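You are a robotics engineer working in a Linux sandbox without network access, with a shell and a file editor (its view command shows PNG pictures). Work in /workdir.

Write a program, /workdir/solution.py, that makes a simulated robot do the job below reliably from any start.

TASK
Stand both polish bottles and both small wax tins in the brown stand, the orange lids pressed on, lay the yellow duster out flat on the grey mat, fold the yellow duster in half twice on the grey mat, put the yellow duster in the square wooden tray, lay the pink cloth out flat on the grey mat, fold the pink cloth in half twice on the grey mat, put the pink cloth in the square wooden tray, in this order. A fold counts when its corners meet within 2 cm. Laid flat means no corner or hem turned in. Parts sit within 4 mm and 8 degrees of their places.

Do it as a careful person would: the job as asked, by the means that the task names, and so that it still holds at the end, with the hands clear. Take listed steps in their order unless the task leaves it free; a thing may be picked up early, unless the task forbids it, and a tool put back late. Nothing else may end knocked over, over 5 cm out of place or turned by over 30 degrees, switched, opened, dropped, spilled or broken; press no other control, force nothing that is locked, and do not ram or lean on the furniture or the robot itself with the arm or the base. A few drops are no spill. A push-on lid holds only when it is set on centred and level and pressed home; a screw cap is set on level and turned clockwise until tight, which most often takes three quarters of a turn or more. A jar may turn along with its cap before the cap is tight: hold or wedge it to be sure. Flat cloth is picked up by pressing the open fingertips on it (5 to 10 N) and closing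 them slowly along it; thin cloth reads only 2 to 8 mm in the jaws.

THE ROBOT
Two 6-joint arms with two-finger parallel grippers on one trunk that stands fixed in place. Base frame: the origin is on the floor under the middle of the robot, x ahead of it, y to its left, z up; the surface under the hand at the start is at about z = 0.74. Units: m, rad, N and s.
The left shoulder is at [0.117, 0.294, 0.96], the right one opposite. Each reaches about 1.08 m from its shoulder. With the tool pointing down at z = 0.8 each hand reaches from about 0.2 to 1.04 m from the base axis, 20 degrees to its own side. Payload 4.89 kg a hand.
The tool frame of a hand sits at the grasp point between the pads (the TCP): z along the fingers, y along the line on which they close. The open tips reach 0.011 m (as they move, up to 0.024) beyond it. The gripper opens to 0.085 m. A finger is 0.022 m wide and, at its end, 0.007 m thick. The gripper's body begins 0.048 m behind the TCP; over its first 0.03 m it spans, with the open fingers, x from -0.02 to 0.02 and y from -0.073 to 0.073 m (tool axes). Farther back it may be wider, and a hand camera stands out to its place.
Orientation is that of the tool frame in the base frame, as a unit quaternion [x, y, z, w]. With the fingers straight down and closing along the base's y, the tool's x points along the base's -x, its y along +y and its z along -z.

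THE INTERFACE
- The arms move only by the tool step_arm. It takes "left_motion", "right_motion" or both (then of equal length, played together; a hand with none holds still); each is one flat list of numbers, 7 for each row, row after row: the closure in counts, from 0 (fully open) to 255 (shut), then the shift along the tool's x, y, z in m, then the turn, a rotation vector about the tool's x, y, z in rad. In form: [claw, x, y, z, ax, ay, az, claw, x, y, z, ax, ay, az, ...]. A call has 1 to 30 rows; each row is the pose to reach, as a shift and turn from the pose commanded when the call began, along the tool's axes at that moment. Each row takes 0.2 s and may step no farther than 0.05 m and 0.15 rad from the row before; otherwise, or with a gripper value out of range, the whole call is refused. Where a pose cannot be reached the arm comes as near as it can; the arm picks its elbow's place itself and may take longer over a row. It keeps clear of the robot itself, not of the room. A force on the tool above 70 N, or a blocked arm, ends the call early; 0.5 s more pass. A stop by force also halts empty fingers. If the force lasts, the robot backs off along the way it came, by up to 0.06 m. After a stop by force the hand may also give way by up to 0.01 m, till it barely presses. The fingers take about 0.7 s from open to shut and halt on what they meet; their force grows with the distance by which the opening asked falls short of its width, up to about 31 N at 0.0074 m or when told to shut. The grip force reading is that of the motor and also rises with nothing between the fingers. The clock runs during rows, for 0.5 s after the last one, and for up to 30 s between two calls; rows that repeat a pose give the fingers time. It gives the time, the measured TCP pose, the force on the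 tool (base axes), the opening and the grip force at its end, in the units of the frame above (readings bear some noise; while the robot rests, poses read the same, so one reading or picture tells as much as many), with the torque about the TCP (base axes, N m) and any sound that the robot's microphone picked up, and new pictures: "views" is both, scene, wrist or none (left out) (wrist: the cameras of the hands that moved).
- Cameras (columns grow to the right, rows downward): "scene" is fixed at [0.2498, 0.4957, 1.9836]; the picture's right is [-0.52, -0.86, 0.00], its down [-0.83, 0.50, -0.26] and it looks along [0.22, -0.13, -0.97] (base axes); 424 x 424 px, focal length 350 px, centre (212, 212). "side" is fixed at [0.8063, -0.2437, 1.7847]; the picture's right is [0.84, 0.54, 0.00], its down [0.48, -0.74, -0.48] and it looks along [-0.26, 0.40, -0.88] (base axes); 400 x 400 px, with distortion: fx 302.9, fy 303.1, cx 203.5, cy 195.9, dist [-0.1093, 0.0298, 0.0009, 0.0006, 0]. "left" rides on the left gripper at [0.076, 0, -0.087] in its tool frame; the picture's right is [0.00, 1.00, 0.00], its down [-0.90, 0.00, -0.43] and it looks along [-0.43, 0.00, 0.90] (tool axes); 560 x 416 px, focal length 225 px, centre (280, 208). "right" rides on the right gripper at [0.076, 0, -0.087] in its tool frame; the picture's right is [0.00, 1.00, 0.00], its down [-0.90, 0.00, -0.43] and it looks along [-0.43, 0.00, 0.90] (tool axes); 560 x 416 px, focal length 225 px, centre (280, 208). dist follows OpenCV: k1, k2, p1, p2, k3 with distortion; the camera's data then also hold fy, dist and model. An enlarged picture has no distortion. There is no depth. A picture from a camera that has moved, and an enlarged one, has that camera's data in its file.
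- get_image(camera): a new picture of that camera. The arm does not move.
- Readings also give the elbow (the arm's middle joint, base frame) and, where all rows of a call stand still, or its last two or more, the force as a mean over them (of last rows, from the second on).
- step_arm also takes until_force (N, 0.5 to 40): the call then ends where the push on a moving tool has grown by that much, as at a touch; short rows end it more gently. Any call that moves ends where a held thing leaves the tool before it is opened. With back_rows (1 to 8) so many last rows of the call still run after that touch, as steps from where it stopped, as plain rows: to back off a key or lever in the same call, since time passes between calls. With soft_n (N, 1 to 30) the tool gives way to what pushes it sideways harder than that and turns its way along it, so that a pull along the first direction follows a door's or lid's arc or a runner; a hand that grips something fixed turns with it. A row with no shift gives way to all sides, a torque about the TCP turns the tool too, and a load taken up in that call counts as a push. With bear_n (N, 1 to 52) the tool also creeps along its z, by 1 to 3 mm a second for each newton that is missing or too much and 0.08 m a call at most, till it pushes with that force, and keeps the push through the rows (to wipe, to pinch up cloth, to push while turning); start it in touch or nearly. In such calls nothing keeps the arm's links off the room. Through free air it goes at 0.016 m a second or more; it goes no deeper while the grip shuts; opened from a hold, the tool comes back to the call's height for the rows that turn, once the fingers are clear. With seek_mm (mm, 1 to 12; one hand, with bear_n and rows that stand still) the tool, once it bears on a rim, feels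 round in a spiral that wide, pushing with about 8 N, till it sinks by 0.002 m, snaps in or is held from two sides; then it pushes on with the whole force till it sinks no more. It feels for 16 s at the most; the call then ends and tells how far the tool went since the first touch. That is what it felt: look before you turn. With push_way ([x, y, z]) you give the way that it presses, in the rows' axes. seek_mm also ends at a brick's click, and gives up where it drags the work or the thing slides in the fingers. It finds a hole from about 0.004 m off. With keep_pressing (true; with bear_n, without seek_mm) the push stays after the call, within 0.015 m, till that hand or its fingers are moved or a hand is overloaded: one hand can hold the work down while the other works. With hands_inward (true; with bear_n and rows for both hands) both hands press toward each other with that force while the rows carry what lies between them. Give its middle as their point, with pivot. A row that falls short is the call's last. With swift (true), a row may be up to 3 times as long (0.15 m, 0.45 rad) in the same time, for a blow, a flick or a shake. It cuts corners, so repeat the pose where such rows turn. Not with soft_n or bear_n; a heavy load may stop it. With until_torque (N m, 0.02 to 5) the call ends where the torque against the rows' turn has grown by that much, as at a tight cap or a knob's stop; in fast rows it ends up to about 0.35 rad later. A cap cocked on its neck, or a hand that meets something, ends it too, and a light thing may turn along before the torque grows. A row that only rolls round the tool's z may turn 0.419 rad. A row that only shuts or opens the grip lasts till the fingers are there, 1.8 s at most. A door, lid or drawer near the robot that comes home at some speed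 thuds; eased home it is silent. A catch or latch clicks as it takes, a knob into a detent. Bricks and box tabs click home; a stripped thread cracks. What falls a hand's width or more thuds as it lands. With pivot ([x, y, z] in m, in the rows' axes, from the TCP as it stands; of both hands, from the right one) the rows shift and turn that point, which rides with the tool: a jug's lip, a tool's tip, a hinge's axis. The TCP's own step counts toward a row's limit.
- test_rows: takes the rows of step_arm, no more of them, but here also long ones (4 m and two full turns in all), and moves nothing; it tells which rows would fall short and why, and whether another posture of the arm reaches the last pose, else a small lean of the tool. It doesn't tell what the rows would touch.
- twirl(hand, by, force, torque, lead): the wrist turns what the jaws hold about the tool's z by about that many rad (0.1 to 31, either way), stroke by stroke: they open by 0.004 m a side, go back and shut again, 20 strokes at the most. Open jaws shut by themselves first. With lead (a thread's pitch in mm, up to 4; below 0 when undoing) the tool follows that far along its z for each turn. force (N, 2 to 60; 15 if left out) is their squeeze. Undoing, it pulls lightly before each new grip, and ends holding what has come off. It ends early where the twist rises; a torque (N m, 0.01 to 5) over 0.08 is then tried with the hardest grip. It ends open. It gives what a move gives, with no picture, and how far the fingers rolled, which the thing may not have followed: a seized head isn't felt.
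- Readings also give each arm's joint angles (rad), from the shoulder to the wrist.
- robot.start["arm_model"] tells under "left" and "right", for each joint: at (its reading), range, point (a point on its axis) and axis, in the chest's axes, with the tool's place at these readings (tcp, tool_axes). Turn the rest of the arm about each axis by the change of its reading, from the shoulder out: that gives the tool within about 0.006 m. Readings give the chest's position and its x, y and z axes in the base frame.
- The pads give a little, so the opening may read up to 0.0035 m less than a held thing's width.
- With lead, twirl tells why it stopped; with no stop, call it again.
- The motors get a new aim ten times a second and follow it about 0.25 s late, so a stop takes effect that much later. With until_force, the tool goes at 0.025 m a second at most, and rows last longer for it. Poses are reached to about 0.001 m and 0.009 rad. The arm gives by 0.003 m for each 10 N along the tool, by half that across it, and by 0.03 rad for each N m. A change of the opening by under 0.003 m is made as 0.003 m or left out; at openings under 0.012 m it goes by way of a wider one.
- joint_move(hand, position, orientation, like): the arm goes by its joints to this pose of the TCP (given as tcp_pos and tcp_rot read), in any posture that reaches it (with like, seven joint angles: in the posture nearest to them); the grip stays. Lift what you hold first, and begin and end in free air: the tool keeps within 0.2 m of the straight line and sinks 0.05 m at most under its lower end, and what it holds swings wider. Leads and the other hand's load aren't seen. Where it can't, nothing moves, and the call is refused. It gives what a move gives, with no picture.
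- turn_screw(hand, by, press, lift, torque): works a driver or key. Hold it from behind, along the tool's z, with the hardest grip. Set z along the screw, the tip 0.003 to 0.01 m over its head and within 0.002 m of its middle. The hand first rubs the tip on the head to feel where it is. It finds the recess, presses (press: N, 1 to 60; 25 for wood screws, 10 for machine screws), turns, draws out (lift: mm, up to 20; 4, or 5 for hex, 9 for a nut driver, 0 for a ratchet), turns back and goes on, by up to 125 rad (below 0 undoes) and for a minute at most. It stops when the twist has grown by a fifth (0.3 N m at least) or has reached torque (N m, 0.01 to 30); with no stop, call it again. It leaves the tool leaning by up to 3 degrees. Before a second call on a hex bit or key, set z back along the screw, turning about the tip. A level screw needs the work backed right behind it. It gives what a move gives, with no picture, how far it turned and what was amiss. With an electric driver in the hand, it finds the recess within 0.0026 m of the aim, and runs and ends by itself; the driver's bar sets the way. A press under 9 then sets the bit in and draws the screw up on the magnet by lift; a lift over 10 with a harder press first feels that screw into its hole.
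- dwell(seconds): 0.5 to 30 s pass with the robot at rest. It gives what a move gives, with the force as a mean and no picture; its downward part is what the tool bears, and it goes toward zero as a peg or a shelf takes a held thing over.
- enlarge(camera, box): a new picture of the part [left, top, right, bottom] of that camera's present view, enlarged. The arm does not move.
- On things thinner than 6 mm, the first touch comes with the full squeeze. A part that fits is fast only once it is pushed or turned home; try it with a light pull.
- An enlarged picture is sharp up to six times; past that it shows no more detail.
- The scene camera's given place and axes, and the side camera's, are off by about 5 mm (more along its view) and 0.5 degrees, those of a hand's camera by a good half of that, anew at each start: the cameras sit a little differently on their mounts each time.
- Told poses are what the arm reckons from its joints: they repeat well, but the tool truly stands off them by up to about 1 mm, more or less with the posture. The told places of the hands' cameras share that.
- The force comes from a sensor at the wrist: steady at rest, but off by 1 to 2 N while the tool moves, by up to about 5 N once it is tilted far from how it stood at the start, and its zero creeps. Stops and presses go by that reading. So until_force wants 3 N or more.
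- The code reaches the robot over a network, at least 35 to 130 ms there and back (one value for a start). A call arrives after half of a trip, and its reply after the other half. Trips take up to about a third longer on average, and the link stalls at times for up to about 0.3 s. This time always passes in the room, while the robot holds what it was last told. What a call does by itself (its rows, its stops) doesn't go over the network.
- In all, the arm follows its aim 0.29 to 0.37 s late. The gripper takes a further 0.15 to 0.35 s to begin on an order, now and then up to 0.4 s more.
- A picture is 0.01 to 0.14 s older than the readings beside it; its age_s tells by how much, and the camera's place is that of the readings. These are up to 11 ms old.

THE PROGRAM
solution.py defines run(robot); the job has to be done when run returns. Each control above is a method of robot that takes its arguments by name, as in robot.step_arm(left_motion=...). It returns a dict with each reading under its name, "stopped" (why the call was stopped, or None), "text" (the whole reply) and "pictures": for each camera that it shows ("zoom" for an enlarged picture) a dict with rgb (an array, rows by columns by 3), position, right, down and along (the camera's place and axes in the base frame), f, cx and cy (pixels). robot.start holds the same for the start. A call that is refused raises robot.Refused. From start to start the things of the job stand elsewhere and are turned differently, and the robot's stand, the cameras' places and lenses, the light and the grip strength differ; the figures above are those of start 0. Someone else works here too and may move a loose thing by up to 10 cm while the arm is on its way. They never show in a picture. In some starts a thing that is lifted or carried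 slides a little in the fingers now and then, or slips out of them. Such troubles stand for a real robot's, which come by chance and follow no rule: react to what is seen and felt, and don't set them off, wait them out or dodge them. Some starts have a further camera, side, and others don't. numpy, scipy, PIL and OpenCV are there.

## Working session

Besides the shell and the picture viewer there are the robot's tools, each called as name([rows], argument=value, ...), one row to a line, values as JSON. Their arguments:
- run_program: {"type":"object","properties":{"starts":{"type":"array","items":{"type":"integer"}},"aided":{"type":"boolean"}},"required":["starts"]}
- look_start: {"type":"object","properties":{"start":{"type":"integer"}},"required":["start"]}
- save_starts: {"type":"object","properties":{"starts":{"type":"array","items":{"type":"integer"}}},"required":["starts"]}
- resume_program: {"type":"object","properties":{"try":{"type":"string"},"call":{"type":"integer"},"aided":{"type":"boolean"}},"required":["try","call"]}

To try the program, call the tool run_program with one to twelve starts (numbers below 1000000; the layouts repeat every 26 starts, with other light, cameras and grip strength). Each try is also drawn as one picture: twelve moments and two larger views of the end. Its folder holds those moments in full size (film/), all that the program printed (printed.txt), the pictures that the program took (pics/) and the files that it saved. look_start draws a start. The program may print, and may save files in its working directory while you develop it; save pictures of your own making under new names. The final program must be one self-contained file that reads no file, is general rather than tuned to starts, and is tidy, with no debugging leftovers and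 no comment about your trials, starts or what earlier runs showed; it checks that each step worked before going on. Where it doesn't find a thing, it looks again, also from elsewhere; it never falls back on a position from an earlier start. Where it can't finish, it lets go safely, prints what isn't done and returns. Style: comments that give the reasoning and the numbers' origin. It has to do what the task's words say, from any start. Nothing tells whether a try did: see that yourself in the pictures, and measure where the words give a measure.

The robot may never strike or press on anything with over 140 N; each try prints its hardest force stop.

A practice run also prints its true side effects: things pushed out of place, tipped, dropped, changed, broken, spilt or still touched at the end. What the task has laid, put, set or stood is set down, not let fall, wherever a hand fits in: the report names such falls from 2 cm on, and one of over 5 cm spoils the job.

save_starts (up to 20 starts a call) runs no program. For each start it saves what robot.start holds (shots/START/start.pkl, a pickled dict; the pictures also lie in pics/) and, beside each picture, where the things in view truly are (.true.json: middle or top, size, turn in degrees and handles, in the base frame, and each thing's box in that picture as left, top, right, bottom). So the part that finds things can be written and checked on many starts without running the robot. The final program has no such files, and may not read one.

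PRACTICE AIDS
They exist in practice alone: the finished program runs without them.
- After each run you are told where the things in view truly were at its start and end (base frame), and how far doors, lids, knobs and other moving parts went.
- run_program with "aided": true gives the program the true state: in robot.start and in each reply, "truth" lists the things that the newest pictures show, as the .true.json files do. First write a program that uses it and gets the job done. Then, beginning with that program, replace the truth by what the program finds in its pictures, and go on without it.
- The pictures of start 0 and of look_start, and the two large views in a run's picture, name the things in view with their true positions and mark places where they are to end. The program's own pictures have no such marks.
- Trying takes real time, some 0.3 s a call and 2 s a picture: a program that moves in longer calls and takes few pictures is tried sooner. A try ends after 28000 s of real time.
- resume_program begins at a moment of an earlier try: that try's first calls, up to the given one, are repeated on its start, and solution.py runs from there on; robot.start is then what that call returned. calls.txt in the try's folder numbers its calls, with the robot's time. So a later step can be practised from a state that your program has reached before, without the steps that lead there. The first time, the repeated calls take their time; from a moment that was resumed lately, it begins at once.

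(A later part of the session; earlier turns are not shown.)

```bash
cd /workdir; sed -n 1,290p src/60_cloth.py
```

```text
# ---------------------------------------------------------------------------------------------
# The tray
# ---------------------------------------------------------------------------------------------
TRAY_HALF = np.array([0.125, 0.1225])
TRAY_FLOOR, TRAY_RIM = TABLE_Z + 0.007, TABLE_Z + 0.035


class Tray:
    def __init__(self, rig):
        self.rig = rig
        self.middle, self.along = rig.mat + [0.18, -0.4], None      # where to look first
        self.level = TRAY_FLOOR     # on which the next cloth comes to lie

    def find(self):
        rig = self.rig
        for shift in ((0, 0), (0, 0), (-0.12, 0), (0, 0.15), (0, 0), (0, 0)):
            centre = self.middle + shift
            rig.travel({LEFT: rig.park(LEFT), RIGHT: rig.vantage(RIGHT, centre, 0.42, heading(RIGHT, centre))}, JAW, hold=2)
            if self.seen_in(rig.look_at(RIGHT, centre, 0.24, TRAY_RIM), centre) and dist(self.middle, centre) < 0.05:
                return
        raise Trouble('the tray was not found')

    def seen_in(self, view, near):
        """Takes the tray's place from its wooden rim in a view of the right hand, if it shows."""
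        red, blue, _ = view.chroma(self.rig.grey[RIGHT])
        grid = Grid(near, 0.26, 0.002)
        found = find_box(grid, grid.draw(view, (red > 0.04) * (blue < -0.17) * view.free(), TRAY_RIM), TRAY_HALF, 0.007)
        if found:
            self.middle, self.along = found
            self.rig.keep_clear_of('tray', self.middle, self.along, TRAY_HALF, TRAY_RIM)
        return bool(found)

    def holds(self, points, margin=0.0):
        """Whether all points lie within the tray's outer edge by the margin."""
        local = (np.asarray(points) - self.middle) @ np.array([self.along, across(self.along)]).T
        return bool(np.all(np.abs(local) < TRAY_HALF - margin))


# ---------------------------------------------------------------------------------------------
# One cloth, from its heap to the tray
# ---------------------------------------------------------------------------------------------
HEAP, FLAT, STRIP, PACKET = range(4)
STAGES = ('not laid flat', 'not folded', 'folded only once', 'not in the tray')
INSET_GRIP = 0.014      # a finger is 22 mm wide, so this far from a corner it is wholly on the hem
TUCK = 0.046            # jaws this wide raise a sharp pleat; 8 mm less may miss, 8 mm more make a loop
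class Spoiled(Exception): pass  # dev


def doubt(excess, scale):
    """1 while a measure keeps within its limit, falling off as it exceeds it."""
    return float(np.exp(-(max(excess, 0) / scale) ** 2))


def cleanness(scan, grip):
    """How likely the inner finger is to meet a single layer there, and the outer one bare ground."""
    def spots(runs):
        return np.array([grip.xy + s * grip.inward + t * across(grip.inward) for s in runs for t in (-0.009, 0, 0.009)])

    inner, outer = spots(np.linspace(-0.004, 0.024, 7)), spots((-0.024, -0.018))
    on_cloth = scan.grid.read(scan.mask, inner)
    if on_cloth.mean() < 0.6:
        return 0.0
    low = doubt(np.percentile(scan.grid.read(scan.height, inner)[on_cloth], 85) - 0.006, 0.008)
    return (0.15 + 0.85 * low) * (1 - 0.7 * scan.grid.read(scan.mask, outer).mean())


def rank_pairs(scan, hung_from):
    """Pairs of grips for two hands, as (worth, grip, grip, whether they span a whole hem).

    Hung from two neighbouring corners the cloth falls flat. Hung from any fair length of one
    hem it shows the opposite hem with both its corners. Two tips at random only spread it a little.
    A hem lies lower than a fold; also, folds run toward the place that the cloth last hung from.
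    """
    count = len(scan.outline)
    tips = {corner.index: corner for corner in scan.corners}
    spots = sorted(set(tips) | {i for i in range(0, count, 5) if all(abs(wrap(i - k, count)) > 7 for k in tips)})

    def grip_at(index, sense):
        """For a hem that runs on from here along the outline (sense 1) or against it."""
        if index not in tips:
            return edge_grip(scan.outline[index], scan.inward[index])
        arm = tips[index].arms[sense < 0]
        return edge_grip(tips[index].xy + INSET_GRIP / np.tan(min(tips[index].angle, np.pi / 2) / 2) * arm, sense * across(arm))

    grips = {(i, sense): grip_at(i, sense) for i in spots for sense in (1, -1)}
    clean = {key: cleanness(scan, grip) for key, grip in grips.items()}
    pairs = []
    for a, b in itertools.permutations(spots, 2):
        steps, span = (b - a) % count, dist(grips[a, 1].xy, grips[b, -1].xy)
        if not 0.09 < span < LONG or steps > count / 2:
            continue
        along = unit(scan.outline[b] - scan.outline[a])
        bow = (scan.stretch(a, steps) - scan.outline[a]) @ across(along)
        low = doubt(np.mean(scan.stretch(a, steps, scan.rim) > 0.0065) - 0.2, 0.3)
        ray = (scan.outline[a] + scan.outline[b]) / 2 - hung_from
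        if np.linalg.norm(ray) > 0.15 and unit(ray) @ across(along) < -0.55:
            low = max(low, 0.6)
        # An outward bulge hides a corner; an inward one may be just a pleat in the hem.
        one_hem = low * doubt(-bow.min() - 0.012, 0.018) * doubt(bow.max() - 0.015, 0.03)
        merits = [tips[i].merit if i in tips else 0 for i in (a, b)]
        both = merits[0] * merits[1]
        between = any(c.merit > 0.4 and 0 < (c.index - a) % count < steps for c in scan.corners)
        whole = both * max(one_hem, 0.0 if between else 0.55)
        part = (1 - both) * max(one_hem, 0.25 * (a in tips and b in tips)) * (span + 0.1 * sum(merits))
        single = clean[a, 1] * clean[b, -1]
        pairs.append((whole * single ** 0.5 + part * single ** 0.2, grips[a, 1], grips[b, -1], whole > 0.3))
    return pairs


class Cloth:
    def __init__(self, rig, hands, tray, fabric):
        self.rig, self.hands, self.tray, self.fabric = rig, hands, tray, fabric
        self.place = rig.mat + [-0.03, 0.42]    # where to look first: the bench left of the mat
        # The place for the flat cloth, well inside the mat, that is nearest to both arms.
        self.site = np.clip([0.55, 0.0], rig.mat - MAT_HALF + LONG / 2 + 0.04, rig.mat + MAT_HALF - LONG / 2 - 0.04)
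        self.hung_from = self.place
        self.hangs_by_one = 0       # in a row
        self.missed = []            # grips that have failed on the cloth as it lies now
        self.dragged, self.ironed = [], []      # the flaws treated since it was last laid down
        self.repairs, self.slid = 0, False      # since then
        self.hangs_in_vain = 0      # of a cloth that lay open already
        self.open_side = None       # of the folded cloth: the way from its middle to its free hems
        self.ridge_side = None      # the way from its middle to its last fold
        self.closed_side = None     # and to its first fold
        self.stage = HEAP
        self.count = 0; V['name'] = fabric.name; self.truth = None  # dev

    def run(self, rounds=60):
        """Each round looks at the cloth and takes it a stage on, or back to the start if it lies badly."""
        self.locate()
        for _ in range(rounds):
            if time.time() - _T0 > V['limit']: break  # dev
            try:
                scan = self.scan()
                in_tray = self.tray.holds(scan.middle)
                V['peek'] = scan.area > 0.8 * SHORT * LONG or self.stage > HEAP  # dev
                if self.stage >= STRIP and self.is_packet(scan) and (in_tray or self.on_mat(scan.outline)):
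                    if self.stage == PACKET and in_tray:
                        return
                    self.stage = PACKET
                    self.stow(scan)
                elif self.stage >= FLAT and self.is_strip(scan):
                    self.stage = STRIP
                    self.fold_again(scan)
                elif self.is_flat(scan):
                    self.fold_once(scan)
                elif self.stage > HEAP and scan.area < 0.65 * SHORT * LONG:
                    self.stage = HEAP
                    self.unfold(scan)
                else:
                    self.stage = HEAP
                    self.flatten(scan)
            except Trouble as trouble:
                note('TROUBLE', trouble)  # dev
                self.hands.let_go(self.site)
        raise Trouble('the %s is %s' % (self.fabric.name, STAGES[self.stage]))

    # ----- seeing

    def locate(self):
        """Finds the cloth in a wide view, trying further places if it is not where it was left."""
        rig = self.rig
        bench = Grid(rig.mat + BENCH.mean(axis=0), (BENCH[1] - BENCH[0]) / 2 + [0.05, 0], 0.004)
        for centre in (self.place, rig.mat, rig.mat + [-0.1, 0.35], rig.mat + [0.1, 0.3], rig.mat + [0, -0.35]):
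            hand = self.watcher(centre)
            rig.travel({hand: rig.vantage(hand, centre, 0.55, heading(hand, centre))}, JAW, hold=1)
            view = rig.look(hand)
            colour = bench.draw(view, self.fabric.colour(*view.chroma(rig.grey[hand])) * view.free(), MAT_Z + 0.01)
            if (colour > 0.5).sum() * bench.cell ** 2 > 0.006:      # a tight heap covers twice that
                self.place = bench.points()[largest_patch(colour > 0.5)[0]].mean(axis=0)
                return
        raise Trouble('the %s was not found' % self.fabric.name)

    def watcher(self, xy):
        """The hand that looks at this place; the other one is sent out of the way."""
        hand, other = HANDS if xy[1] > self.rig.mat[1] - MAT_HALF[1] else HANDS[::-1]
        if dist(self.rig.pose(other)[:3], self.rig.park(other)[:3]) > 0.01:
            self.rig.travel({other: self.rig.park(other)}, JAW)
        return hand

    def frame(self, hand):
        """The middle and half the size of a box round the cloth, from where the hand stands."""
        view, grid = self.rig.look(hand), Grid(self.place, 0.36, 0.003)
        colour = grid.draw(view, self.fabric.colour(*view.chroma(self.rig.grey[hand])) * view.free(), MAT_Z + 0.005)
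        outline = grid.xy(largest_patch((colour > 0.5) & self.rig.on_bench(grid.points(), 0.05))[1])
        return (outline.max(axis=0) + outline.min(axis=0)) / 2, np.ptp(outline, axis=0) / 2 + 0.025

    def views(self, hand):
        """Four views, a quarter of their height apart, give the heights to about a millimetre."""
        rig, views, half = self.rig, [], None
        for _ in range(3):
            rig.travel({hand: rig.vantage(hand, self.place, 0.5, 0.0, (0, min(0, rig.corner[1] - 0.3 - self.place[1]) - 0.07))}, JAW, hold=2)
            centre, half = self.frame(hand)
            moved, self.place = dist(centre, self.place), centre
            if moved < 0.07:
                break
        height = np.clip(3.3 * half.max(), 0.36, 0.5)
        aside = min(0, rig.corner[1] - 0.3 - self.place[1])     # room for the arm by the wall
        for k, (dx, dy) in enumerate(0.14 * height * np.array([(0, -1), (-1, 0), (0, 1), (0.85, 0)])):
            goal = rig.vantage(hand, self.place, height, 0.0, (dx, dy + aside))
            if rig.clearance({hand: goal}) > 0.005:
                if k or dist(goal[:3], rig.pose(hand)[:3]) > 0.03:
                    rig.travel({hand: goal}, JAW, hold=2)
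                views.append(rig.look_at(hand, self.place, half + 0.01))
        if len(views) < 2:
            raise Trouble('no two views are to be had')
        return views, half

    def scan(self):
        for _ in range(3):
            with suppress(Trouble):
                hand = self.watcher(self.place)
                views, half = self.views(hand)
                floor = TRAY_FLOOR if self.tray.holds(self.place) else MAT_Z
                scan = Scan(views, self.rig.grey[hand], self.fabric, self.place, half + 0.025, floor)
                # Cut off by the frame, it has been moved between the views.
                if np.all(np.abs(scan.outline - self.place) < half - 0.004) and scan.area > 0.006:
                    self.place = scan.middle
                    self.record(scan, hand)  # dev
                    return scan
                note('  badscan', half, np.abs(scan.outline - self.place).max(axis=0), scan.area)  # dev
            self.locate()
        raise Trouble('the %s could not be made out' % self.fabric.name)

    def record(self, scan, hand):  # dev
        rig = self.rig  # dev
        self.truth = t = next((t for t in rig.truth or [] if t['name'] == self.fabric.name), None)  # dev
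        self.count += 1  # dev
        pickle.dump(dict(views=[v.picture for v in scan.views], mount=rig.mount[hand], grey=rig.grey[hand], centre=scan.grid.origin + np.array(scan.grid.size) / 2000, half=np.array(scan.grid.size) / 2000, truth=t, name=self.fabric.name, mat=rig.mat, hung=self.hung_from, stage=self.stage, open_side=self.open_side, ridge_side=self.ridge_side, floor=TRAY_FLOOR if self.tray.holds(self.place) else MAT_Z), open('scan_%s%02d.pkl' % (self.fabric.name[0], self.count), 'wb'))  # dev
        self.errors = None  # dev
        if t:  # dev
            c = np.array(t['own_corners']); d = np.linalg.norm(c[:, None] - c, axis=2)  # dev
            self.errors = (min(max(d[0, 1], d[2, 3]), max(d[1, 2], d[0, 3])), d.max())  # dev
        note('scan', self.fabric.name[0], self.count, rig.state['time'], round(time.time() - _T0), 'area %.4f' % scan.area, t and 'open %.2f e1 %.0f e2 %.0f' % (t['lies_open'], self.errors[0] * 1000, self.errors[1] * 1000), [round(c.merit, 2) for c in scan.corners], t and t['own_corners'])  # dev
        self.show(scan)  # dev

    def show(self, scan, plan=None):  # dev
        cv2.imwrite('scan_%s%02d.png' % (self.fabric.name[0], self.count), scan.picture(self.truth, [(g.xy, g.inward * max(g.gap, 0.01) / 2) for g in (plan.grips.values() if plan else ())]))  # dev

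    # ----- spreading

    def line(self, pull, length, drag, site=None):
        """Where to let the cloth hang so that it comes to lie on the site. The whole way stays
        over the mat, so that a cloth that slips out falls neither off the bench nor on the stand."""
        run = length + drag
        slack = np.maximum(MAT_HALF - [0.05, 0.04] - run / 2 * np.abs(pull), 0)
        middle = (self.site if site is None else site) - (drag + BLADE) / 2 * pull
        return np.clip(middle, self.rig.mat - slack, self.rig.mat + slack) - run / 2 * pull

    def hang(self, scan, plan):
        self.show(scan, plan)  # dev
        self.missed += [grip.xy for grip in plan.grips.values()]
        self.hands.pinch(plan)
        self.missed, self.dragged, self.ironed, self.repairs, self.slid = [], [], [], 0, False
        self.hands.go(plan.up, 0.035)
        if len(plan.grips) == 2 and plan.widening() > 0.01:
            self.hands.stretch(plan)
        self.hands.lay_down(plan)
        self.hung_from = np.mean([path[-1][:2] for path in plan.down.values()], axis=0)
        hung = np.mean([path[0][2] for path in plan.down.values()]) - plan.floor - 0.025
        self.place = self.hung_from - (hung / 2 - 0.015) * plan.pull

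    def fresh(self, grip):
        """A factor against grips that have just failed, with some chance in it."""
        return 0.35 ** sum(dist(grip.xy, xy) < 0.018 for xy in self.missed) * np.exp(0.1 * self.hands.chance.normal())

    def hangs_by_two(self, grips, length, width, drags, pulls=range(4), site=None, **options):
        """The longer the drag, the surer is the lowest hem to unroll; drags come longest first.
        pulls are counted in quarter turns from straight ahead."""
        for order, k, drag in itertools.product((grips, grips[::-1]), pulls, drags):
            pull = way(k * np.pi / 2)
            for handicap, plan in self.hands.hangs(dict(zip(HANDS, order)), length, width, self.line(pull, length, drag, site),
                                                   pull, drag, **options):
                yield handicap + 8 * (drags[0] - drag), plan

    def spread(self, scan):
        """Hangs the cloth from the most promising pair of places, or else from one, and lays it down."""
        on_mat = np.all(np.abs(scan.middle - self.rig.mat) < MAT_HALF)
        pairs = [(worth * self.fresh(a) * self.fresh(b), a, b, whole)
                 for worth, a, b, whole in (rank_pairs(scan, self.hung_from) if on_mat else ())]
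        tried = []
        for worth, a, b, whole in sorted(pairs, key=lambda pair: -pair[0]):
            if worth < 0.11 / (1 + self.hangs_by_one) or len(tried) > 7:
                break
            if any(dist(a.xy, c.xy) + dist(b.xy, d.xy) < 0.03 for c, d in tried):
                continue
            tried.append((a, b))
            span = dist(a.xy, b.xy)
```

```bash
cd /workdir; sed -n 290,545p src/60_cloth.py; cat src/90_run.py
```

```text
            span = dist(a.xy, b.xy)
            taut = whole and span > SHORT - 2 * INSET_GRIP - 0.012
            width = span if taut else min(span + (0.2 if whole else 0.08), LONG - 2 * INSET_GRIP)
            # Laid down with its other face up, the cloth has the held hem turned over. That is
            # worth it only now and then, to bring a stubborn fold from below to the top.
            lead = (a.inward + b.inward) * (1 if self.hangs_in_vain % 3 == 2 else -1)
            plan = self.hands.easiest(
                (handicap + 1.5 * (not plan.leads(lead)), plan)
                for handicap, plan in self.hangs_by_two((a, b), LONG - BLADE if whole else 0.33, width, (0.10, 0.05), hem=True))
            if plan:
                note('PAIR', round(worth, 2), whole, round(span, 2), plan.pull.round(), 'flip' if plan.leads(a.inward + b.inward) else 'plain', round(dist(plan.down[LEFT][0][:2], plan.down[LEFT][-1][:2]), 2))  # dev
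                self.hang(scan, plan)
                self.hangs_by_one = 0
                return
        if tried and dist(scan.middle, self.site) > 0.05 and not self.slid:
            self.slid = True
            note('NUDGE', (self.site - scan.middle).round(3))  # dev
            if self.slide(scan, self.site - scan.middle):
                return
        self.spread_by_one(scan, self.single_grips(scan))

    def single_grips(self, scan):
        """Tips of the outline, best first: hung from a corner the cloth shows the opposite one.
        The tip farthest from where it last hung is a corner. Pinches from above come last."""
        options = []
        for corner in scan.corners:
            grip = edge_grip(corner.xy, unit(corner.arms[0] + corner.arms[1]), BLADE + 0.006)
            far = dist(corner.xy, self.hung_from)
            options.append(((0.2 + corner.merit) * (0.3 + cleanness(scan, grip)) * (0.1 + far) ** 2 * self.fresh(grip), grip))
        tips = [grip for _, grip in sorted(options, key=lambda option: -option[0])]
        spot = scan.middle + 0.012 * self.hands.chance.normal(size=2)
        if tips and len(self.missed) < 2:
            spot = tips[0].xy + 0.03 * unit(scan.middle - tips[0].xy)
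        from_above = [Grip(spot, way(k * np.pi / 4), 0.05, 9) for k in range(4)]
        # A tight heap only slides away from a finger at its edge.
        tight = scan.area < 0.25 * SHORT * LONG
        return from_above + tips if (len(self.missed) % 3 < 2) == tight else tips + from_above

    def spread_by_one(self, scan, grips):
        """One hand draws the cloth across the mat, best from right to left: that leaves its lowest
        corner lying bare where both hands can reach it."""
        for grip in grips:
            plan = self.hands.easiest(
                (handicap + 0.4 * (pull[1] < 0) + 1.5 * plan.leads(grip.inward) * (grip.gap < 0.05), plan)
                for hand in HANDS for pull in (way(np.pi / 2), way(-np.pi / 2))
                for handicap, plan in self.hands.hangs({hand: grip}, 0.39, 0, self.line(pull, 0.39, 0.03), pull, 0.03, hem=True))
            if plan:
                note('ONE', list(plan.starts), plan.pull.round(), grip.gap, round(plan.turn, 1), plan.leads(grip.inward))  # dev
                self.hang(scan, plan)
                self.hangs_by_one += 1
                return
        raise Trouble('no grip on the %s is within reach' % self.fabric.name)

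    # ----- making it quite flat

    def on_mat(self, points, margin=0.0):
        return bool(np.all(np.abs(points - self.rig.mat) < MAT_HALF - margin))

    def is_flat(self, scan):
        return scan.area > 0.95 * SHORT * LONG and not Sheet(scan).flaws(self.ironed)

    def flatten(self, scan):
        """A crease outlasts hanging, so a cloth that is open but for its rim is mended where it lies.
        From above, a part turned under looks much like one turned over: each gets both cures."""
        sheet = Sheet(scan)
        if all(flaw.among(self.ironed) for flaw in sheet.flaws(self.ironed)):
            sheet = Sheet(scan, self.ironed)
        flaws = sheet.flaws(self.ironed)
        note('  flaws', round(sheet.beyond, 3), [(round(f.depth, 3), round(np.degrees(bearing(-f.inward)))) for f in flaws])  # dev
        if scan.area > 0.76 * SHORT * LONG and sheet.beyond < 0.015 and flaws and flaws[0].depth < 0.085:
            self.repairs += 1
            if self.repairs < 8 and (self.draw_out(scan, flaws) or self.iron(sheet, flaws)):
                return
            self.hangs_in_vain += 1
        self.spread(scan)

    def slide(self, scan, shift):
        """Slides the cloth by shift, with the fingers just behind its leading edge. False if out of reach."""
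        ahead = (scan.outline - scan.middle) @ unit(shift)
        off_line = np.abs((scan.outline - scan.middle) @ across(unit(shift)))
        spot = scan.middle + (ahead[off_line < 0.02].max() - 0.05) * unit(shift)
        plan = self.hands.easiest(option for k in range(4)
                                  for option in self.hands.slides(Grip(spot, way(k * np.pi / 4), 0.03, 4), shift))
        if plan:
            self.show(scan, plan)  # dev
            self.hands.drag(plan)
            self.place, self.hung_from = self.place + shift, self.hung_from + shift
        return bool(plan)

    def draw_out(self, scan, flaws):
        """Slides the cloth away from its flaws: what is turned under stays behind and unrolls,
        at half the pace of the cloth."""
        open_flaws = [flaw for flaw in flaws if not flaw.among(self.dragged)]
        best = (0.008, None)
        for angle, run in itertools.product(np.arange(16) * np.pi / 8, (0.05, 0.07, 0.09, 0.12)):
            shift = run * way(angle)
            gain = sum(np.clip(shift @ flaw.inward / 2 - 0.008, 0, flaw.depth + 0.008) * (way(angle) @ flaw.inward)
                       for flaw in open_flaws)
            gain -= 0.3 * sum(np.clip(-shift @ flaw.inward / 2, 0, flaw.depth) for flaw in flaws)
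            gain -= 0.04 * dist(scan.middle + shift, self.site) + 0.006 * (not self.on_mat(scan.outline + shift, 0.005))
            if gain > best[0] and self.on_mat(scan.outline[(scan.inward @ shift) < -0.3 * run] + shift, -0.012):
                best = (gain, shift)
        if best[1] is None:
            return False
        note('DRAG', best[1].round(3), round(best[0], 3))  # dev
        self.dragged += [flaw for flaw in open_flaws if best[1] @ flaw.inward > 0.03]
        return self.slide(scan, best[1])

    def iron(self, sheet, flaws):
        """Lays back each flap from above; the pinning finger comes down 24 mm inside its free edge."""
        done = []
        for flaw in [flaw for flaw in flaws if not flaw.among(self.ironed)][:5]:
            pin, gap = flaw.depth + np.clip(flaw.depth, 0.018, 0.04) + 0.024, 0.013
            grip = Grip(sheet.clip(flaw.xy + (pin - gap / 2) * flaw.inward, 0.016), flaw.inward, gap, 5, tilt=0.08)
            plan = self.hands.easiest(self.hands.slides(grip, -(min(pin, JAW - 0.002) - gap) / 2 * flaw.inward))
            if plan:
                note('IRON', round(flaw.depth, 3), round(np.degrees(bearing(-flaw.inward))), list(plan.starts))  # dev
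                self.marks = getattr(self, 'marks', []) + list(plan.grips.values())  # dev
                self.hands.iron(plan)
                done.append(flaw)
        self.show(sheet.scan, Plan(dict(enumerate(getattr(self, 'marks', []))), 0, 0, 0, 0)); self.marks = []  # dev
        self.ironed += done
        return bool(done)

    def bring_near(self, scan):
        """Slides the cloth to the site, well on the mat and within reach of both hands."""
        note('NUDGE', (self.site - scan.middle).round(3))  # dev
        if dist(scan.middle, self.site) < 0.015 or not self.slide(scan, self.site - scan.middle):
            self.spread(scan)

    # ----- folding

    def side(self, scan, outward):
        """The index of the side that faces this way."""
        return int(np.argmin([hem.inward @ outward for hem in scan.hems]))

    def is_strip(self, scan):
        if self.errors: return 0.038 < scan.area < 0.053 and self.errors[0] < 0.035 and self.errors[1] > 0.25 and self.on_mat(scan.outline)  # dev
        return 0.038 < scan.area < 0.053 and self.on_mat(scan.outline)

    def is_packet(self, scan):
        if self.errors: return self.tray.holds(scan.middle) or 0.017 < scan.area < 0.028 and self.errors[1] < 0.05  # dev
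        return 0.017 < scan.area < 0.028

    def halvings(self, grips, length, pulls, site=None):
        """Ways to hang the cloth from its middle line and lay it down, for less and less tip."""
        for tip in (1.1, 0.9, 0.6, 0.0):
            yield list(self.hangs_by_two(grips, length / 2 - 0.018, dist(grips[0].xy, grips[1].xy), (0.11, 0.08), pulls, site, tip=tip))

    def fold_once(self, scan):
        """Both hands pinch up the middles of the long hems, so that the halves hang level, and lay
        them down sideways: only a strip that lies lengthwise can be taken by both hands again.

        The half that leads comes to lie below. A corner of it that curls up would be turned under.
        """
        k = int(scan.hems[1].length + scan.hems[3].length > scan.hems[0].length + scan.hems[2].length)
        grips = [Grip(hem.at(hem.length / 2) + INSET_GRIP * hem.inward, hem.along, TUCK, pleat=True) for hem in scan.hems[k::2]]
        curls = [(hem, max(scan.peak(end, 0.03) for end in hem.ends)) for hem in scan.hems[1 - k::2]]
        plan = None
        for options in self.halvings(grips, LONG, (1, 3)) if self.on_mat(scan.outline, 0.004) else ():
            plan = plan or self.hands.easiest((handicap + 25 * curl, option) for handicap, option in options
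                                              for hem, curl in curls if option.leads(-hem.inward))
        if not plan or (dist(scan.middle, self.site) > 0.06 and max(np.hypot(*q[4:]) for q in plan.starts.values()) > 0.25):
            return self.bring_near(scan)
        self.stage = FLAT
        note('FOLD1', 'tip', plan.tip, round(dist(plan.down[LEFT][0][:2], plan.down[LEFT][-1][:2]), 3), 'span', round(dist(plan.grips[LEFT].xy, plan.grips[RIGHT].xy), 3), plan.pull.round(2), round(plan.turn, 2), [q[4:].round(2) for q in plan.starts.values()])  # dev
        self.hang(scan, plan)
        self.open_side = -plan.pull

    def fold_again(self, scan):
        """The same across the strip, laid down toward the robot and within the right arm's reach.

        Right on the first fold a pinch twists the halves, so that hand keeps 36 mm away from it.
        """
        closed = scan.hems[self.side(scan, -self.open_side)]
        free = scan.hems[self.side(scan, self.open_side)]
        grips = [Grip(hem.at(hem.length / 2) + inset * hem.inward, hem.along, 0.04, 10)
                 for hem, inset in ((closed, 0.036), (free, INSET_GRIP))]
        site = np.clip([0.55, -0.05], self.rig.mat - MAT_HALF + 0.12, self.rig.mat + MAT_HALF - 0.12)
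        plan = None
        for options in self.halvings(grips, SHORT, (2,), site):
            plan = plan or self.hands.easiest(options)
        if not plan:
            if dist(scan.middle, self.site) > 0.02 and self.slide(scan, self.site - scan.middle):
                return
            raise Trouble('no second fold is within reach')
        note('FOLD2', 'tip', plan.tip, round(dist(plan.down[LEFT][0][:2], plan.down[LEFT][-1][:2]), 3), 'span', round(dist(plan.grips[LEFT].xy, plan.grips[RIGHT].xy), 3), plan.pull.round(2), round(plan.turn, 2), [q[4:].round(2) for q in plan.starts.values()])  # dev
        self.hang(scan, plan)
        self.closed_side = way(bearing(-closed.inward) + plan.turn)
        self.ridge_side, self.open_side = plan.pull, -plan.pull

    def stow(self, scan):
        """The right hand takes the second fold by its middle, and lays the cloth in the tray.

        Pinched 26 mm deep, the fold stands up in the jaws with all four layers, and they hang
        square. 8 mm less catches the outer layer alone; 8 mm more bunches them.
        """
        rig, tray = self.rig, self.tray
        tray.find()
        ridge = scan.hems[self.side(scan, self.ridge_side)]
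        depth = 0.026 + 0.002 * len(self.missed)
        depth += float(self.hands.chance.choice([-0.001, 0.002]))  # dev
        grip = edge_grip(ridge.at(ridge.length / 2), ridge.inward, depth, tilt=-0.08, layers=4)
        length = ((scan.outline - ridge.middle) @ ridge.inward).max() - 0.015
        # The hems come down 15 mm inside one wall, and the open fingers end 8 mm short of the other.
        start, end = -0.100, 0.078

        def options():
            for pull in way(bearing(tray.along) + np.arange(4) * np.pi / 2).T:
                for handicap, plan in self.hands.hangs({RIGHT: grip}, length, 0, tray.middle + start * pull, pull, end - start - length,
                                                       tray.level, np.array([tray.middle[0], grip.xy[1]])):
                    if not plan.leads(grip.inward):     # a hand that leans sideways would hold the cloth askew
                        yield handicap + 6 * np.abs(within_reach(RIGHT, plan.down[RIGHT], TIPS)[:, 4:] @ across(pull)).max(), plan

        rig.boxes.pop('tray')
        try:
            plan = self.hands.easiest(options())
            if not plan:
                raise Trouble('the way to the tray is out of reach')
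            note('STOW', round(depth, 3), plan.pull.round(2), round(plan.turn, 2), round(length, 3), plan.starts[RIGHT][4:].round(2), within_reach(RIGHT, plan.up[RIGHT], TIPS)[:, 4:].round(2).max(axis=0), within_reach(RIGHT, plan.down[RIGHT], TIPS)[[0, -1], 4:].round(2).tolist())  # dev
            self.missed.append(grip.xy)
            self.show(scan, plan)  # dev
            self.hands.pinch(plan)
            self.hands.go(plan.up, 0.03)
            # Someone may have moved the tray meanwhile.
            before = tray.middle
            view = rig.look(RIGHT)
            pickle.dump((view.picture, rig.mount[RIGHT], rig.grey[RIGHT], tray.middle, tray.along, [t for t in rig.truth or [] if 'tray' in t['name']]), open('over_%s%02d.pkl' % (self.fabric.name[0], self.count), 'wb'))  # dev
            if tray.seen_in(view, before) and dist(tray.middle, before) > 0.02:
                note('TRAYMOVED', tray.middle - before)  # dev
                plan.down[RIGHT] = shifted(plan.down[RIGHT], tray.middle - before)
                self.hands.go({RIGHT: shifted(self.hands.tips(RIGHT), tray.middle - before)})
            self.hands.lay_down(plan)
        finally:
            rig.keep_clear_of('tray', tray.middle, tray.along, TRAY_HALF, TRAY_RIM)
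        self.ridge_side, self.closed_side = (way(bearing(side) + plan.turn) for side in (self.ridge_side, self.closed_side))
        self.open_side = -self.ridge_side
        self.place = self.hung_from = tray.middle

    def unfold(self, scan):
        """Takes the cloth by its free hems, where a pinch catches one layer alone."""
        free = scan.hems[self.side(scan, self.open_side)]
        grips = [edge_grip(free.at(run), free.inward, BLADE + 0.004) for run in (0.02, free.length - 0.02)]
        note('UNFOLD', round(free.length, 3))  # dev
        if self.tray.holds(scan.middle): raise Spoiled  # dev
        plan = free.length > 0.25 and self.hands.easiest(
            (handicap + 1.5 * plan.leads(free.inward), plan)
            for handicap, plan in self.hangs_by_two(grips, LONG - BLADE, dist(grips[0].xy, grips[1].xy), (0.10, 0.05), hem=True))
        if plan:
            self.hang(scan, plan)
        else:
            self.spread_by_one(scan, sorted(grips, key=lambda grip: scan.peak(grip.xy, 0.02)) + self.single_grips(scan))


def run(robot):
    rig = Rig(robot)
    hands = Hands(rig)
    V.update(limit=V.get('limit', 3300))  # dev
    hands.chance = np.random.default_rng(int(robot.start['pictures']['scene']['position'][0] * 1e5))  # dev
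    try:
        rig.survey()
        pickle.dump((rig.mount, rig.grey, rig.mat), open('rig.pkl', 'wb'))  # dev
        tray = Tray(rig)
        tray.find()
        parts = Parts(rig, tray)
        try:
            parts.run()
        except Trouble as trouble:
            print('Not done:', trouble)
            note('PARTSFAILED', trouble)  # dev
        note('parts done', rig.state['time'], time.time() - _T0)  # dev
        along = way(np.pi / 2) if parts.along is None else parts.along
        rig.keep_clear_of('stand', parts.stand, along, STAND_HALF, SEAT[LID] + LID.height)
        rig.keep_clear_of('bottles', parts.stand - 0.07 * along, along, (0.05, 0.02), SEAT[BOTTLE] + BOTTLE.height)
        for fabric in (YELLOW, PINK):
            note('CLOTH', fabric.name)  # dev
            with suppress(Spoiled):  # dev
                Cloth(rig, hands, tray, fabric).run()
                note('DONE')  # dev
            tray.level = TRAY_FLOOR + 0.014
    except Trouble as trouble:
        print('Not done:', trouble)
        note('FAILED', trouble)  # dev
    note('end', rig.state['time'], time.time() - _T0)  # dev
```

```bash
cd /workdir; cat src/50_scan.py
```

```text
# ---------------------------------------------------------------------------------------------
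# Seeing a cloth: its outline and its height, from several views of one hand camera
# ---------------------------------------------------------------------------------------------
@dataclass(frozen=True)
class Fabric:
    name: str

    def colour(self, red, blue, light):
        """By log colour ratios against the mat. Where the pink one's stripes cross it is nearly
        neutral, but twice as bright as the mat."""
        if self is YELLOW:
            return (blue < -0.55) & (red > 0.03) & (red < -0.45 * blue)
        return (red > np.where(light > 0.45, 0.035, 0.11)) & (blue > -0.085)


YELLOW, PINK = Fabric('yellow duster'), Fabric('pink cloth')
SHORT, LONG = 0.293, 0.315      # the sides of either cloth, measured in pictures of it lying flat
STEP = 0.002        # spacing of the points of an outline


def sweep_heights(views, cloths, grid, levels):
    """For each cell the level on which the views' fine textures agree best, and how well.

    The cloth's edge and its shadow would drown the weave, so the texture is taken apart from them.
    """
    grains = []
    for view, cloth in zip(views, cloths):
        sizes = np.array([0.00078, 0.0033]) * view.lens[0, 0] / (view.place[2] - levels[0])     # the weave's, in pixels
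        grains.append((view.grain(cloth, *sizes) + view.grain(~cloth, *sizes)) * view.free())
    scores = []
    for z in levels:
        maps = [grid.draw(view, grain, z) for view, grain in zip(views, grains)]
        joint, apart = sum(maps) ** 2, sum(m * m for m in maps)
        ratios = [cv2.GaussianBlur(joint, (0, 0), window) / (cv2.GaussianBlur(apart, (0, 0), window) + 0.05)
                  for window in np.array([0.0025, 0.006]) / grid.cell]
        scores.append((sum(ratios) / 2 - 1) / (len(views) - 1))
    scores = np.array(scores)
    best = np.clip(scores.argmax(axis=0), 1, len(levels) - 2)
    samples = [np.take_along_axis(scores, (best + k)[None], 0)[0] for k in (-1, 0, 1)]
    return np.interp(best + peak_shift(*samples), np.arange(len(levels)), levels), samples[1]


def largest_patch(mask):
    """The largest connected part of a mask, with its holes filled, and its contour in cells."""
    mask = cv2.morphologyEx(mask.astype(np.uint8), cv2.MORPH_OPEN, np.ones((3, 3), np.uint8))
    contours = cv2.findContours(mask, cv2.RETR_EXTERNAL, cv2.CHAIN_APPROX_NONE)[0]
    if not contours:
        raise Trouble('the cloth is not in view')
    contour = max(contours, key=cv2.contourArea)
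    return cv2.drawContours(np.zeros_like(mask), [contour], 0, 1, -1) > 0, contour[:, 0]


@dataclass
class Corner:
    """A tip of the outline. merit, 0 to 1, tells how much it looks like a bare corner of the cloth."""
    index: int
    xy: np.ndarray
    arms: tuple     # the ways that the outline takes from here, forward and backward
    angle: float
    merit: float


def crossing(a, b):
    """Where two lines meet, each given as a point and a direction."""
    normals = np.array([across(a[1]), across(b[1])])
    return np.linalg.lstsq(normals, [normals[0] @ a[0], normals[1] @ b[0]], rcond=None)[0]


class Hem:
    """One of the four sides of a cloth that lies more or less open, or of a folded one."""

    def __init__(self, points, rim):
        self.points, self.rim = points, rim
        core = np.float32(points[len(points) // 8:-(len(points) // 8)] * 1000)
        line = cv2.fitLine(core, cv2.DIST_L1, 0, 0.01, 0.01).ravel().astype(float)
        self.along = line[:2] * np.sign(line[:2] @ (points[-1] - points[0]))
        self.inward = across(self.along)
        self.line = (line[2:] / 1000, self.along)

    def join(self, before, after):
        """Its ends are where its line meets those of its neighbours."""
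        self.ends = np.array([crossing(before.line, self.line), crossing(self.line, after.line)])
        self.length = dist(*self.ends)
        self.middle = self.ends.mean(axis=0)

    def at(self, run):
        """The point of the outline that far along from the first end."""
        return self.points[np.argmin(np.abs((self.points - self.ends[0]) @ self.along - run))]


class Scan:
    """The cloth as it lies. The outline runs anticlockwise; rim is the height just inside it."""

    def __init__(self, views, grey, fabric, centre, half, floor=MAT_Z):
        self.views, self.grey, self.fabric = views, grey, fabric
        self.grid = grid = Grid(centre, half, 0.001)
        levels = floor + np.r_[np.arange(-0.006, 0.03, 0.001), np.arange(0.03, 0.07, 0.0015)]
        cloths = [cv2.morphologyEx(fabric.colour(*view.chroma(grey)).astype(np.uint8), cv2.MORPH_CLOSE,
                                   np.ones((3, 3), np.uint8)) > 0 for view in views]
        z, self.trust = sweep_heights(views, cloths, grid, levels)
        z = cv2.medianBlur(z.astype(np.float32), 5)
        seen = [grid.draw(view, view.free(), z) for view in views]
        votes = sum(s * grid.draw(view, np.float32(cloth), z) for view, cloth, s in zip(views, cloths, seen))
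        self.mask, contour = largest_patch(cv2.GaussianBlur(votes / np.maximum(sum(seen), 1), (0, 0), 1) > 0.55)
        self.photo = grid.draw(views[0], views[0].rgb, z)  # dev
        self.area = self.mask.sum() * grid.cell ** 2
        self.middle = grid.points()[self.mask].mean(axis=0)
        self.height = z - self.ground(z, floor)
        self.trace(contour)
        self.corners = self.find_corners()

    def ground(self, z, floor):
        """The bare surface round the cloth as the cameras see it, so that their errors cancel."""
        gap = cv2.distanceTransform((~self.mask).astype(np.uint8), cv2.DIST_L2, 3) * self.grid.cell
        bare = (gap > 0.012) & (gap < 0.05) & (self.trust > 0.5) & (np.abs(z - floor) < 0.005)
        if bare.sum() < 2000:
            return floor
        terms = np.dstack([self.grid.points() - self.middle, np.ones(z.shape)])
        fit = least_squares(lambda c: terms[bare][::7] @ c - z[bare][::7], [0, 0, floor], loss='cauchy', f_scale=0.001)
        return terms @ fit.x

    def trace(self, contour):
        line = self.grid.xy(contour[::-1] if cv2.contourArea(contour, oriented=True) < 0 else contour)
        line = sum(np.roll(line, k, axis=0) for k in range(-2, 3)) / 5
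        line = np.vstack([line, line[:1]])
        run = np.r_[0, np.cumsum(np.linalg.norm(np.diff(line, axis=0), axis=1))]
        marks = np.arange(0, run[-1] - STEP / 2, STEP)
        self.outline = np.column_stack([np.interp(marks, run, line[:, k]) for k in (0, 1)])
        chord = np.roll(self.outline, -4, axis=0) - np.roll(self.outline, 4, axis=0)
        self.inward = across(chord.T).T / np.linalg.norm(chord, axis=1, keepdims=True)
        self.rim, self.band = self.inside(0.004, 0.012), self.inside(0.008, 0.024)

    def inside(self, near, far):
        """For each point of the outline, the cloth's height between two distances inward."""
        heights = np.median([self.grid.read(self.height, self.outline + depth * self.inward)
                             for depth in np.linspace(near, far, 5)], axis=0)
        return np.median([np.roll(heights, k) for k in range(-3, 4)], axis=0)

    def stretch(self, start, count, values=None):
        """count points of the outline (or their values) from start on; backward if count < 0."""
        values = self.outline if values is None else values
        return values[(start + np.sign(count) * np.arange(abs(count))) % len(values)]

    def find_corners(self):
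        ahead, behind = (np.roll(self.outline, -k, axis=0) - self.outline for k in (9, -9))
        angles = (bearing(behind.T) - bearing(ahead.T)) % (2 * np.pi)
        least = np.min([np.roll(angles, k) for k in range(-8, 9)], axis=0)
        corners = []
        for index in np.flatnonzero((angles == least) & (angles < 2.5)):
            arms, wobble, lines = [], 0, []
            for sense in (1, -1):
                points = self.stretch(index + 3 * sense, 15 * sense)
                arm = unit(points[-4:].mean(axis=0) - points[:4].mean(axis=0))
                wobble = max(wobble, np.ptp(points @ across(arm)))
                arms.append(arm)
                lines.append((points.mean(axis=0), arm))
            angle = (bearing(arms[1]) - bearing(arms[0])) % (2 * np.pi)
            meet = crossing(*lines)
            blunt = dist(meet, self.outline[index])
            rim = np.percentile(self.stretch(index - 14, 29, self.rim), 80)
            # A bare corner is square, sharp, straight-sided and lies low; a fold stands over 10 mm high.
            doubt = np.array([(abs(angle - np.pi / 2) - 0.12) / 0.3, (blunt - 0.004) / 0.005,
                              (wobble - 0.002) / 0.004, (rim - 0.004) / 0.005])
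            merit = float(np.exp(-np.sum(np.maximum(doubt, 0) ** 2)))
            corners.append(Corner(index, meet if blunt < 0.005 else self.outline[index], tuple(arms), angle, merit))
        return corners

    @cached_property
    def hems(self):
        """The outline cut into four, anticlockwise, at its farthest points along the diagonals."""
        tilt = np.radians(cv2.minAreaRect(np.float32(self.outline * 1000))[2])
        cuts = [int(np.argmax(self.outline @ way(tilt + (k + 0.5) * np.pi / 2))) for k in range(4)]
        counts = np.maximum((np.roll(cuts, -1) - cuts) % len(self.outline), 12) + 1
        hems = [Hem(self.stretch(cut, n), self.stretch(cut, n, self.rim)) for cut, n in zip(cuts, counts)]
        for k, hem in enumerate(hems):
            hem.join(hems[k - 1], hems[(k + 1) % 4])
        return hems

    def lack(self, corner):
        """How far the outline stays from a point where there should be a corner."""
        return np.linalg.norm(self.outline - corner, axis=1).min()

    def peak(self, near, radius):
        """The cloth's greatest height round a point, bar the highest tenth, which may be noise."""
        inside = self.mask & (np.linalg.norm(self.grid.points() - near, axis=2) < radius) & (self.trust > 0.3)
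        return np.percentile(self.height[inside], 90) if inside.any() else 0.0

    def picture(self, truth=None, marks=()):  # dev
        a = self.photo[:, :, ::-1].copy()  # dev
        b = cv2.applyColorMap(np.clip((self.height + 0.002) / 0.024 * 255, 0, 255).astype('u1'), cv2.COLORMAP_TURBO)  # dev
        b[~self.mask] //= 3  # dev
        px = lambda p: tuple(int(round(x)) for x in self.grid.cells(np.array(p)[:2]))  # dev
        for p, r in zip(self.outline, self.rim):  # dev
            cv2.circle(a, px(p), 0, (0, 255, 0) if r < 0.005 else (255, 255, 0) if r < 0.008 else (0, 0, 255), -1)  # dev
        for c in self.corners:  # dev
            cv2.putText(a, '%d' % (c.merit * 99), px(c.xy), 0, 0.45, (255, 255, 255), 1)  # dev
        for i, p in enumerate(truth['own_corners'] if truth else []):  # dev
            cv2.circle(b, px(p), 5, (255, 255, 255), 1); cv2.putText(b, '%d' % i, px(np.array(p)[:2] + 0.005), 0, 0.45, (255, 255, 255), 1)  # dev
        for p, d in marks:  # dev
            cv2.line(a, px(p - d), px(p + d), (255, 0, 0), 2)  # dev
        pad = lambda m: cv2.copyMakeBorder(m, *[max(0, x) for n in m.shape[:2] for x in ((520 - n) // 2, 520 - n - (520 - n) // 2)], 0)[:520, :520]  # dev
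        return np.vstack([pad(a), pad(b)])  # dev


@dataclass
class Flaw:
    """A place where a flat cloth would reach, and how far inward of it the cloth really begins."""
    xy: np.ndarray
    inward: np.ndarray
    depth: float
    offset: np.ndarray      # from the cloth's middle

    def among(self, treated):
        """Whether it has been treated before and has not got much better since."""
        same = [old for old in treated if old.inward @ self.inward > 0.8 and dist(old.offset, self.offset) < 0.06]
        return bool(same) and self.depth > min(old.depth for old in same) - 0.009


class Sheet:
    """The rectangle that the cloth would cover if all of it lay flat.

    Where the cloth is short, either of two opposite sides could be the one that is turned in. A
    true hem lies lower than a fold, and a side that has been ironed in vain is likelier a true hem.
    """

    def __init__(self, scan, ironed=()):
        self.scan = scan
        trust = 1 / (1 + (np.maximum(scan.band, 0) / 0.007) ** 2)
        trust *= 1 + 0.35 * np.any([scan.inward @ flaw.inward > 0.9 for flaw in ironed], axis=0)
        best = -np.inf
        sides = np.array([SHORT, LONG])
        for hem, half, anchor in itertools.product(scan.hems, (sides / 2, sides[::-1] / 2), np.ndindex(2, 2)):
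            axes = np.array([hem.along, hem.inward])
            local = scan.outline @ axes.T
            low, high = np.percentile(local, [6, 94], axis=0)
            middle = np.where(anchor, high - half, low + half)
            out = (np.abs(local - middle) - half).max(axis=1)
            score = trust @ np.exp(-(out / 0.004) ** 2) - 2 * np.sum(out > 0.007)
            if score > best:
                best, self.axes, self.half, self.middle, self.beyond = score, axes, half, middle @ axes, out.max()

    def clip(self, xy, margin):
        return self.middle + np.clip(self.axes @ (xy - self.middle), margin - self.half, self.half - margin) @ self.axes

    def flaws(self, ironed):
        """Deepest first, 7 cm apart. A corner that is turned in is short by 14 mm or more, a hem
        by 20 mm. One that has been ironed may still curl up, and be short by up to 15 mm."""
        runs = np.linspace(-1, 1, 13)
        spots = {(a, b) for run in runs for end in (-1, 1) for a, b in ((run, end), (end, run))}
        found = []
        for spot in sorted(spots):
            xy = self.middle + (self.half * spot) @ self.axes
            edge = self.scan.outline[np.argmin(np.linalg.norm(self.scan.outline - xy, axis=1))]
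            flaw = Flaw(xy, unit(edge - xy), dist(edge, xy), xy - self.middle)
            limit = 0.0155 if any(dist(old.offset, flaw.offset) < 0.05 for old in ironed) else 0.012
            if flaw.depth > limit and not self.scan.grid.read(self.scan.mask, xy):
                found.append(flaw)
        flaws = []
        for flaw in sorted(found, key=lambda flaw: -flaw.depth):
            if all(dist(flaw.xy + flaw.depth * flaw.inward, other.xy + other.depth * other.inward) > 0.07 for other in flaws):
                flaws.append(flaw)
        return flaws
```

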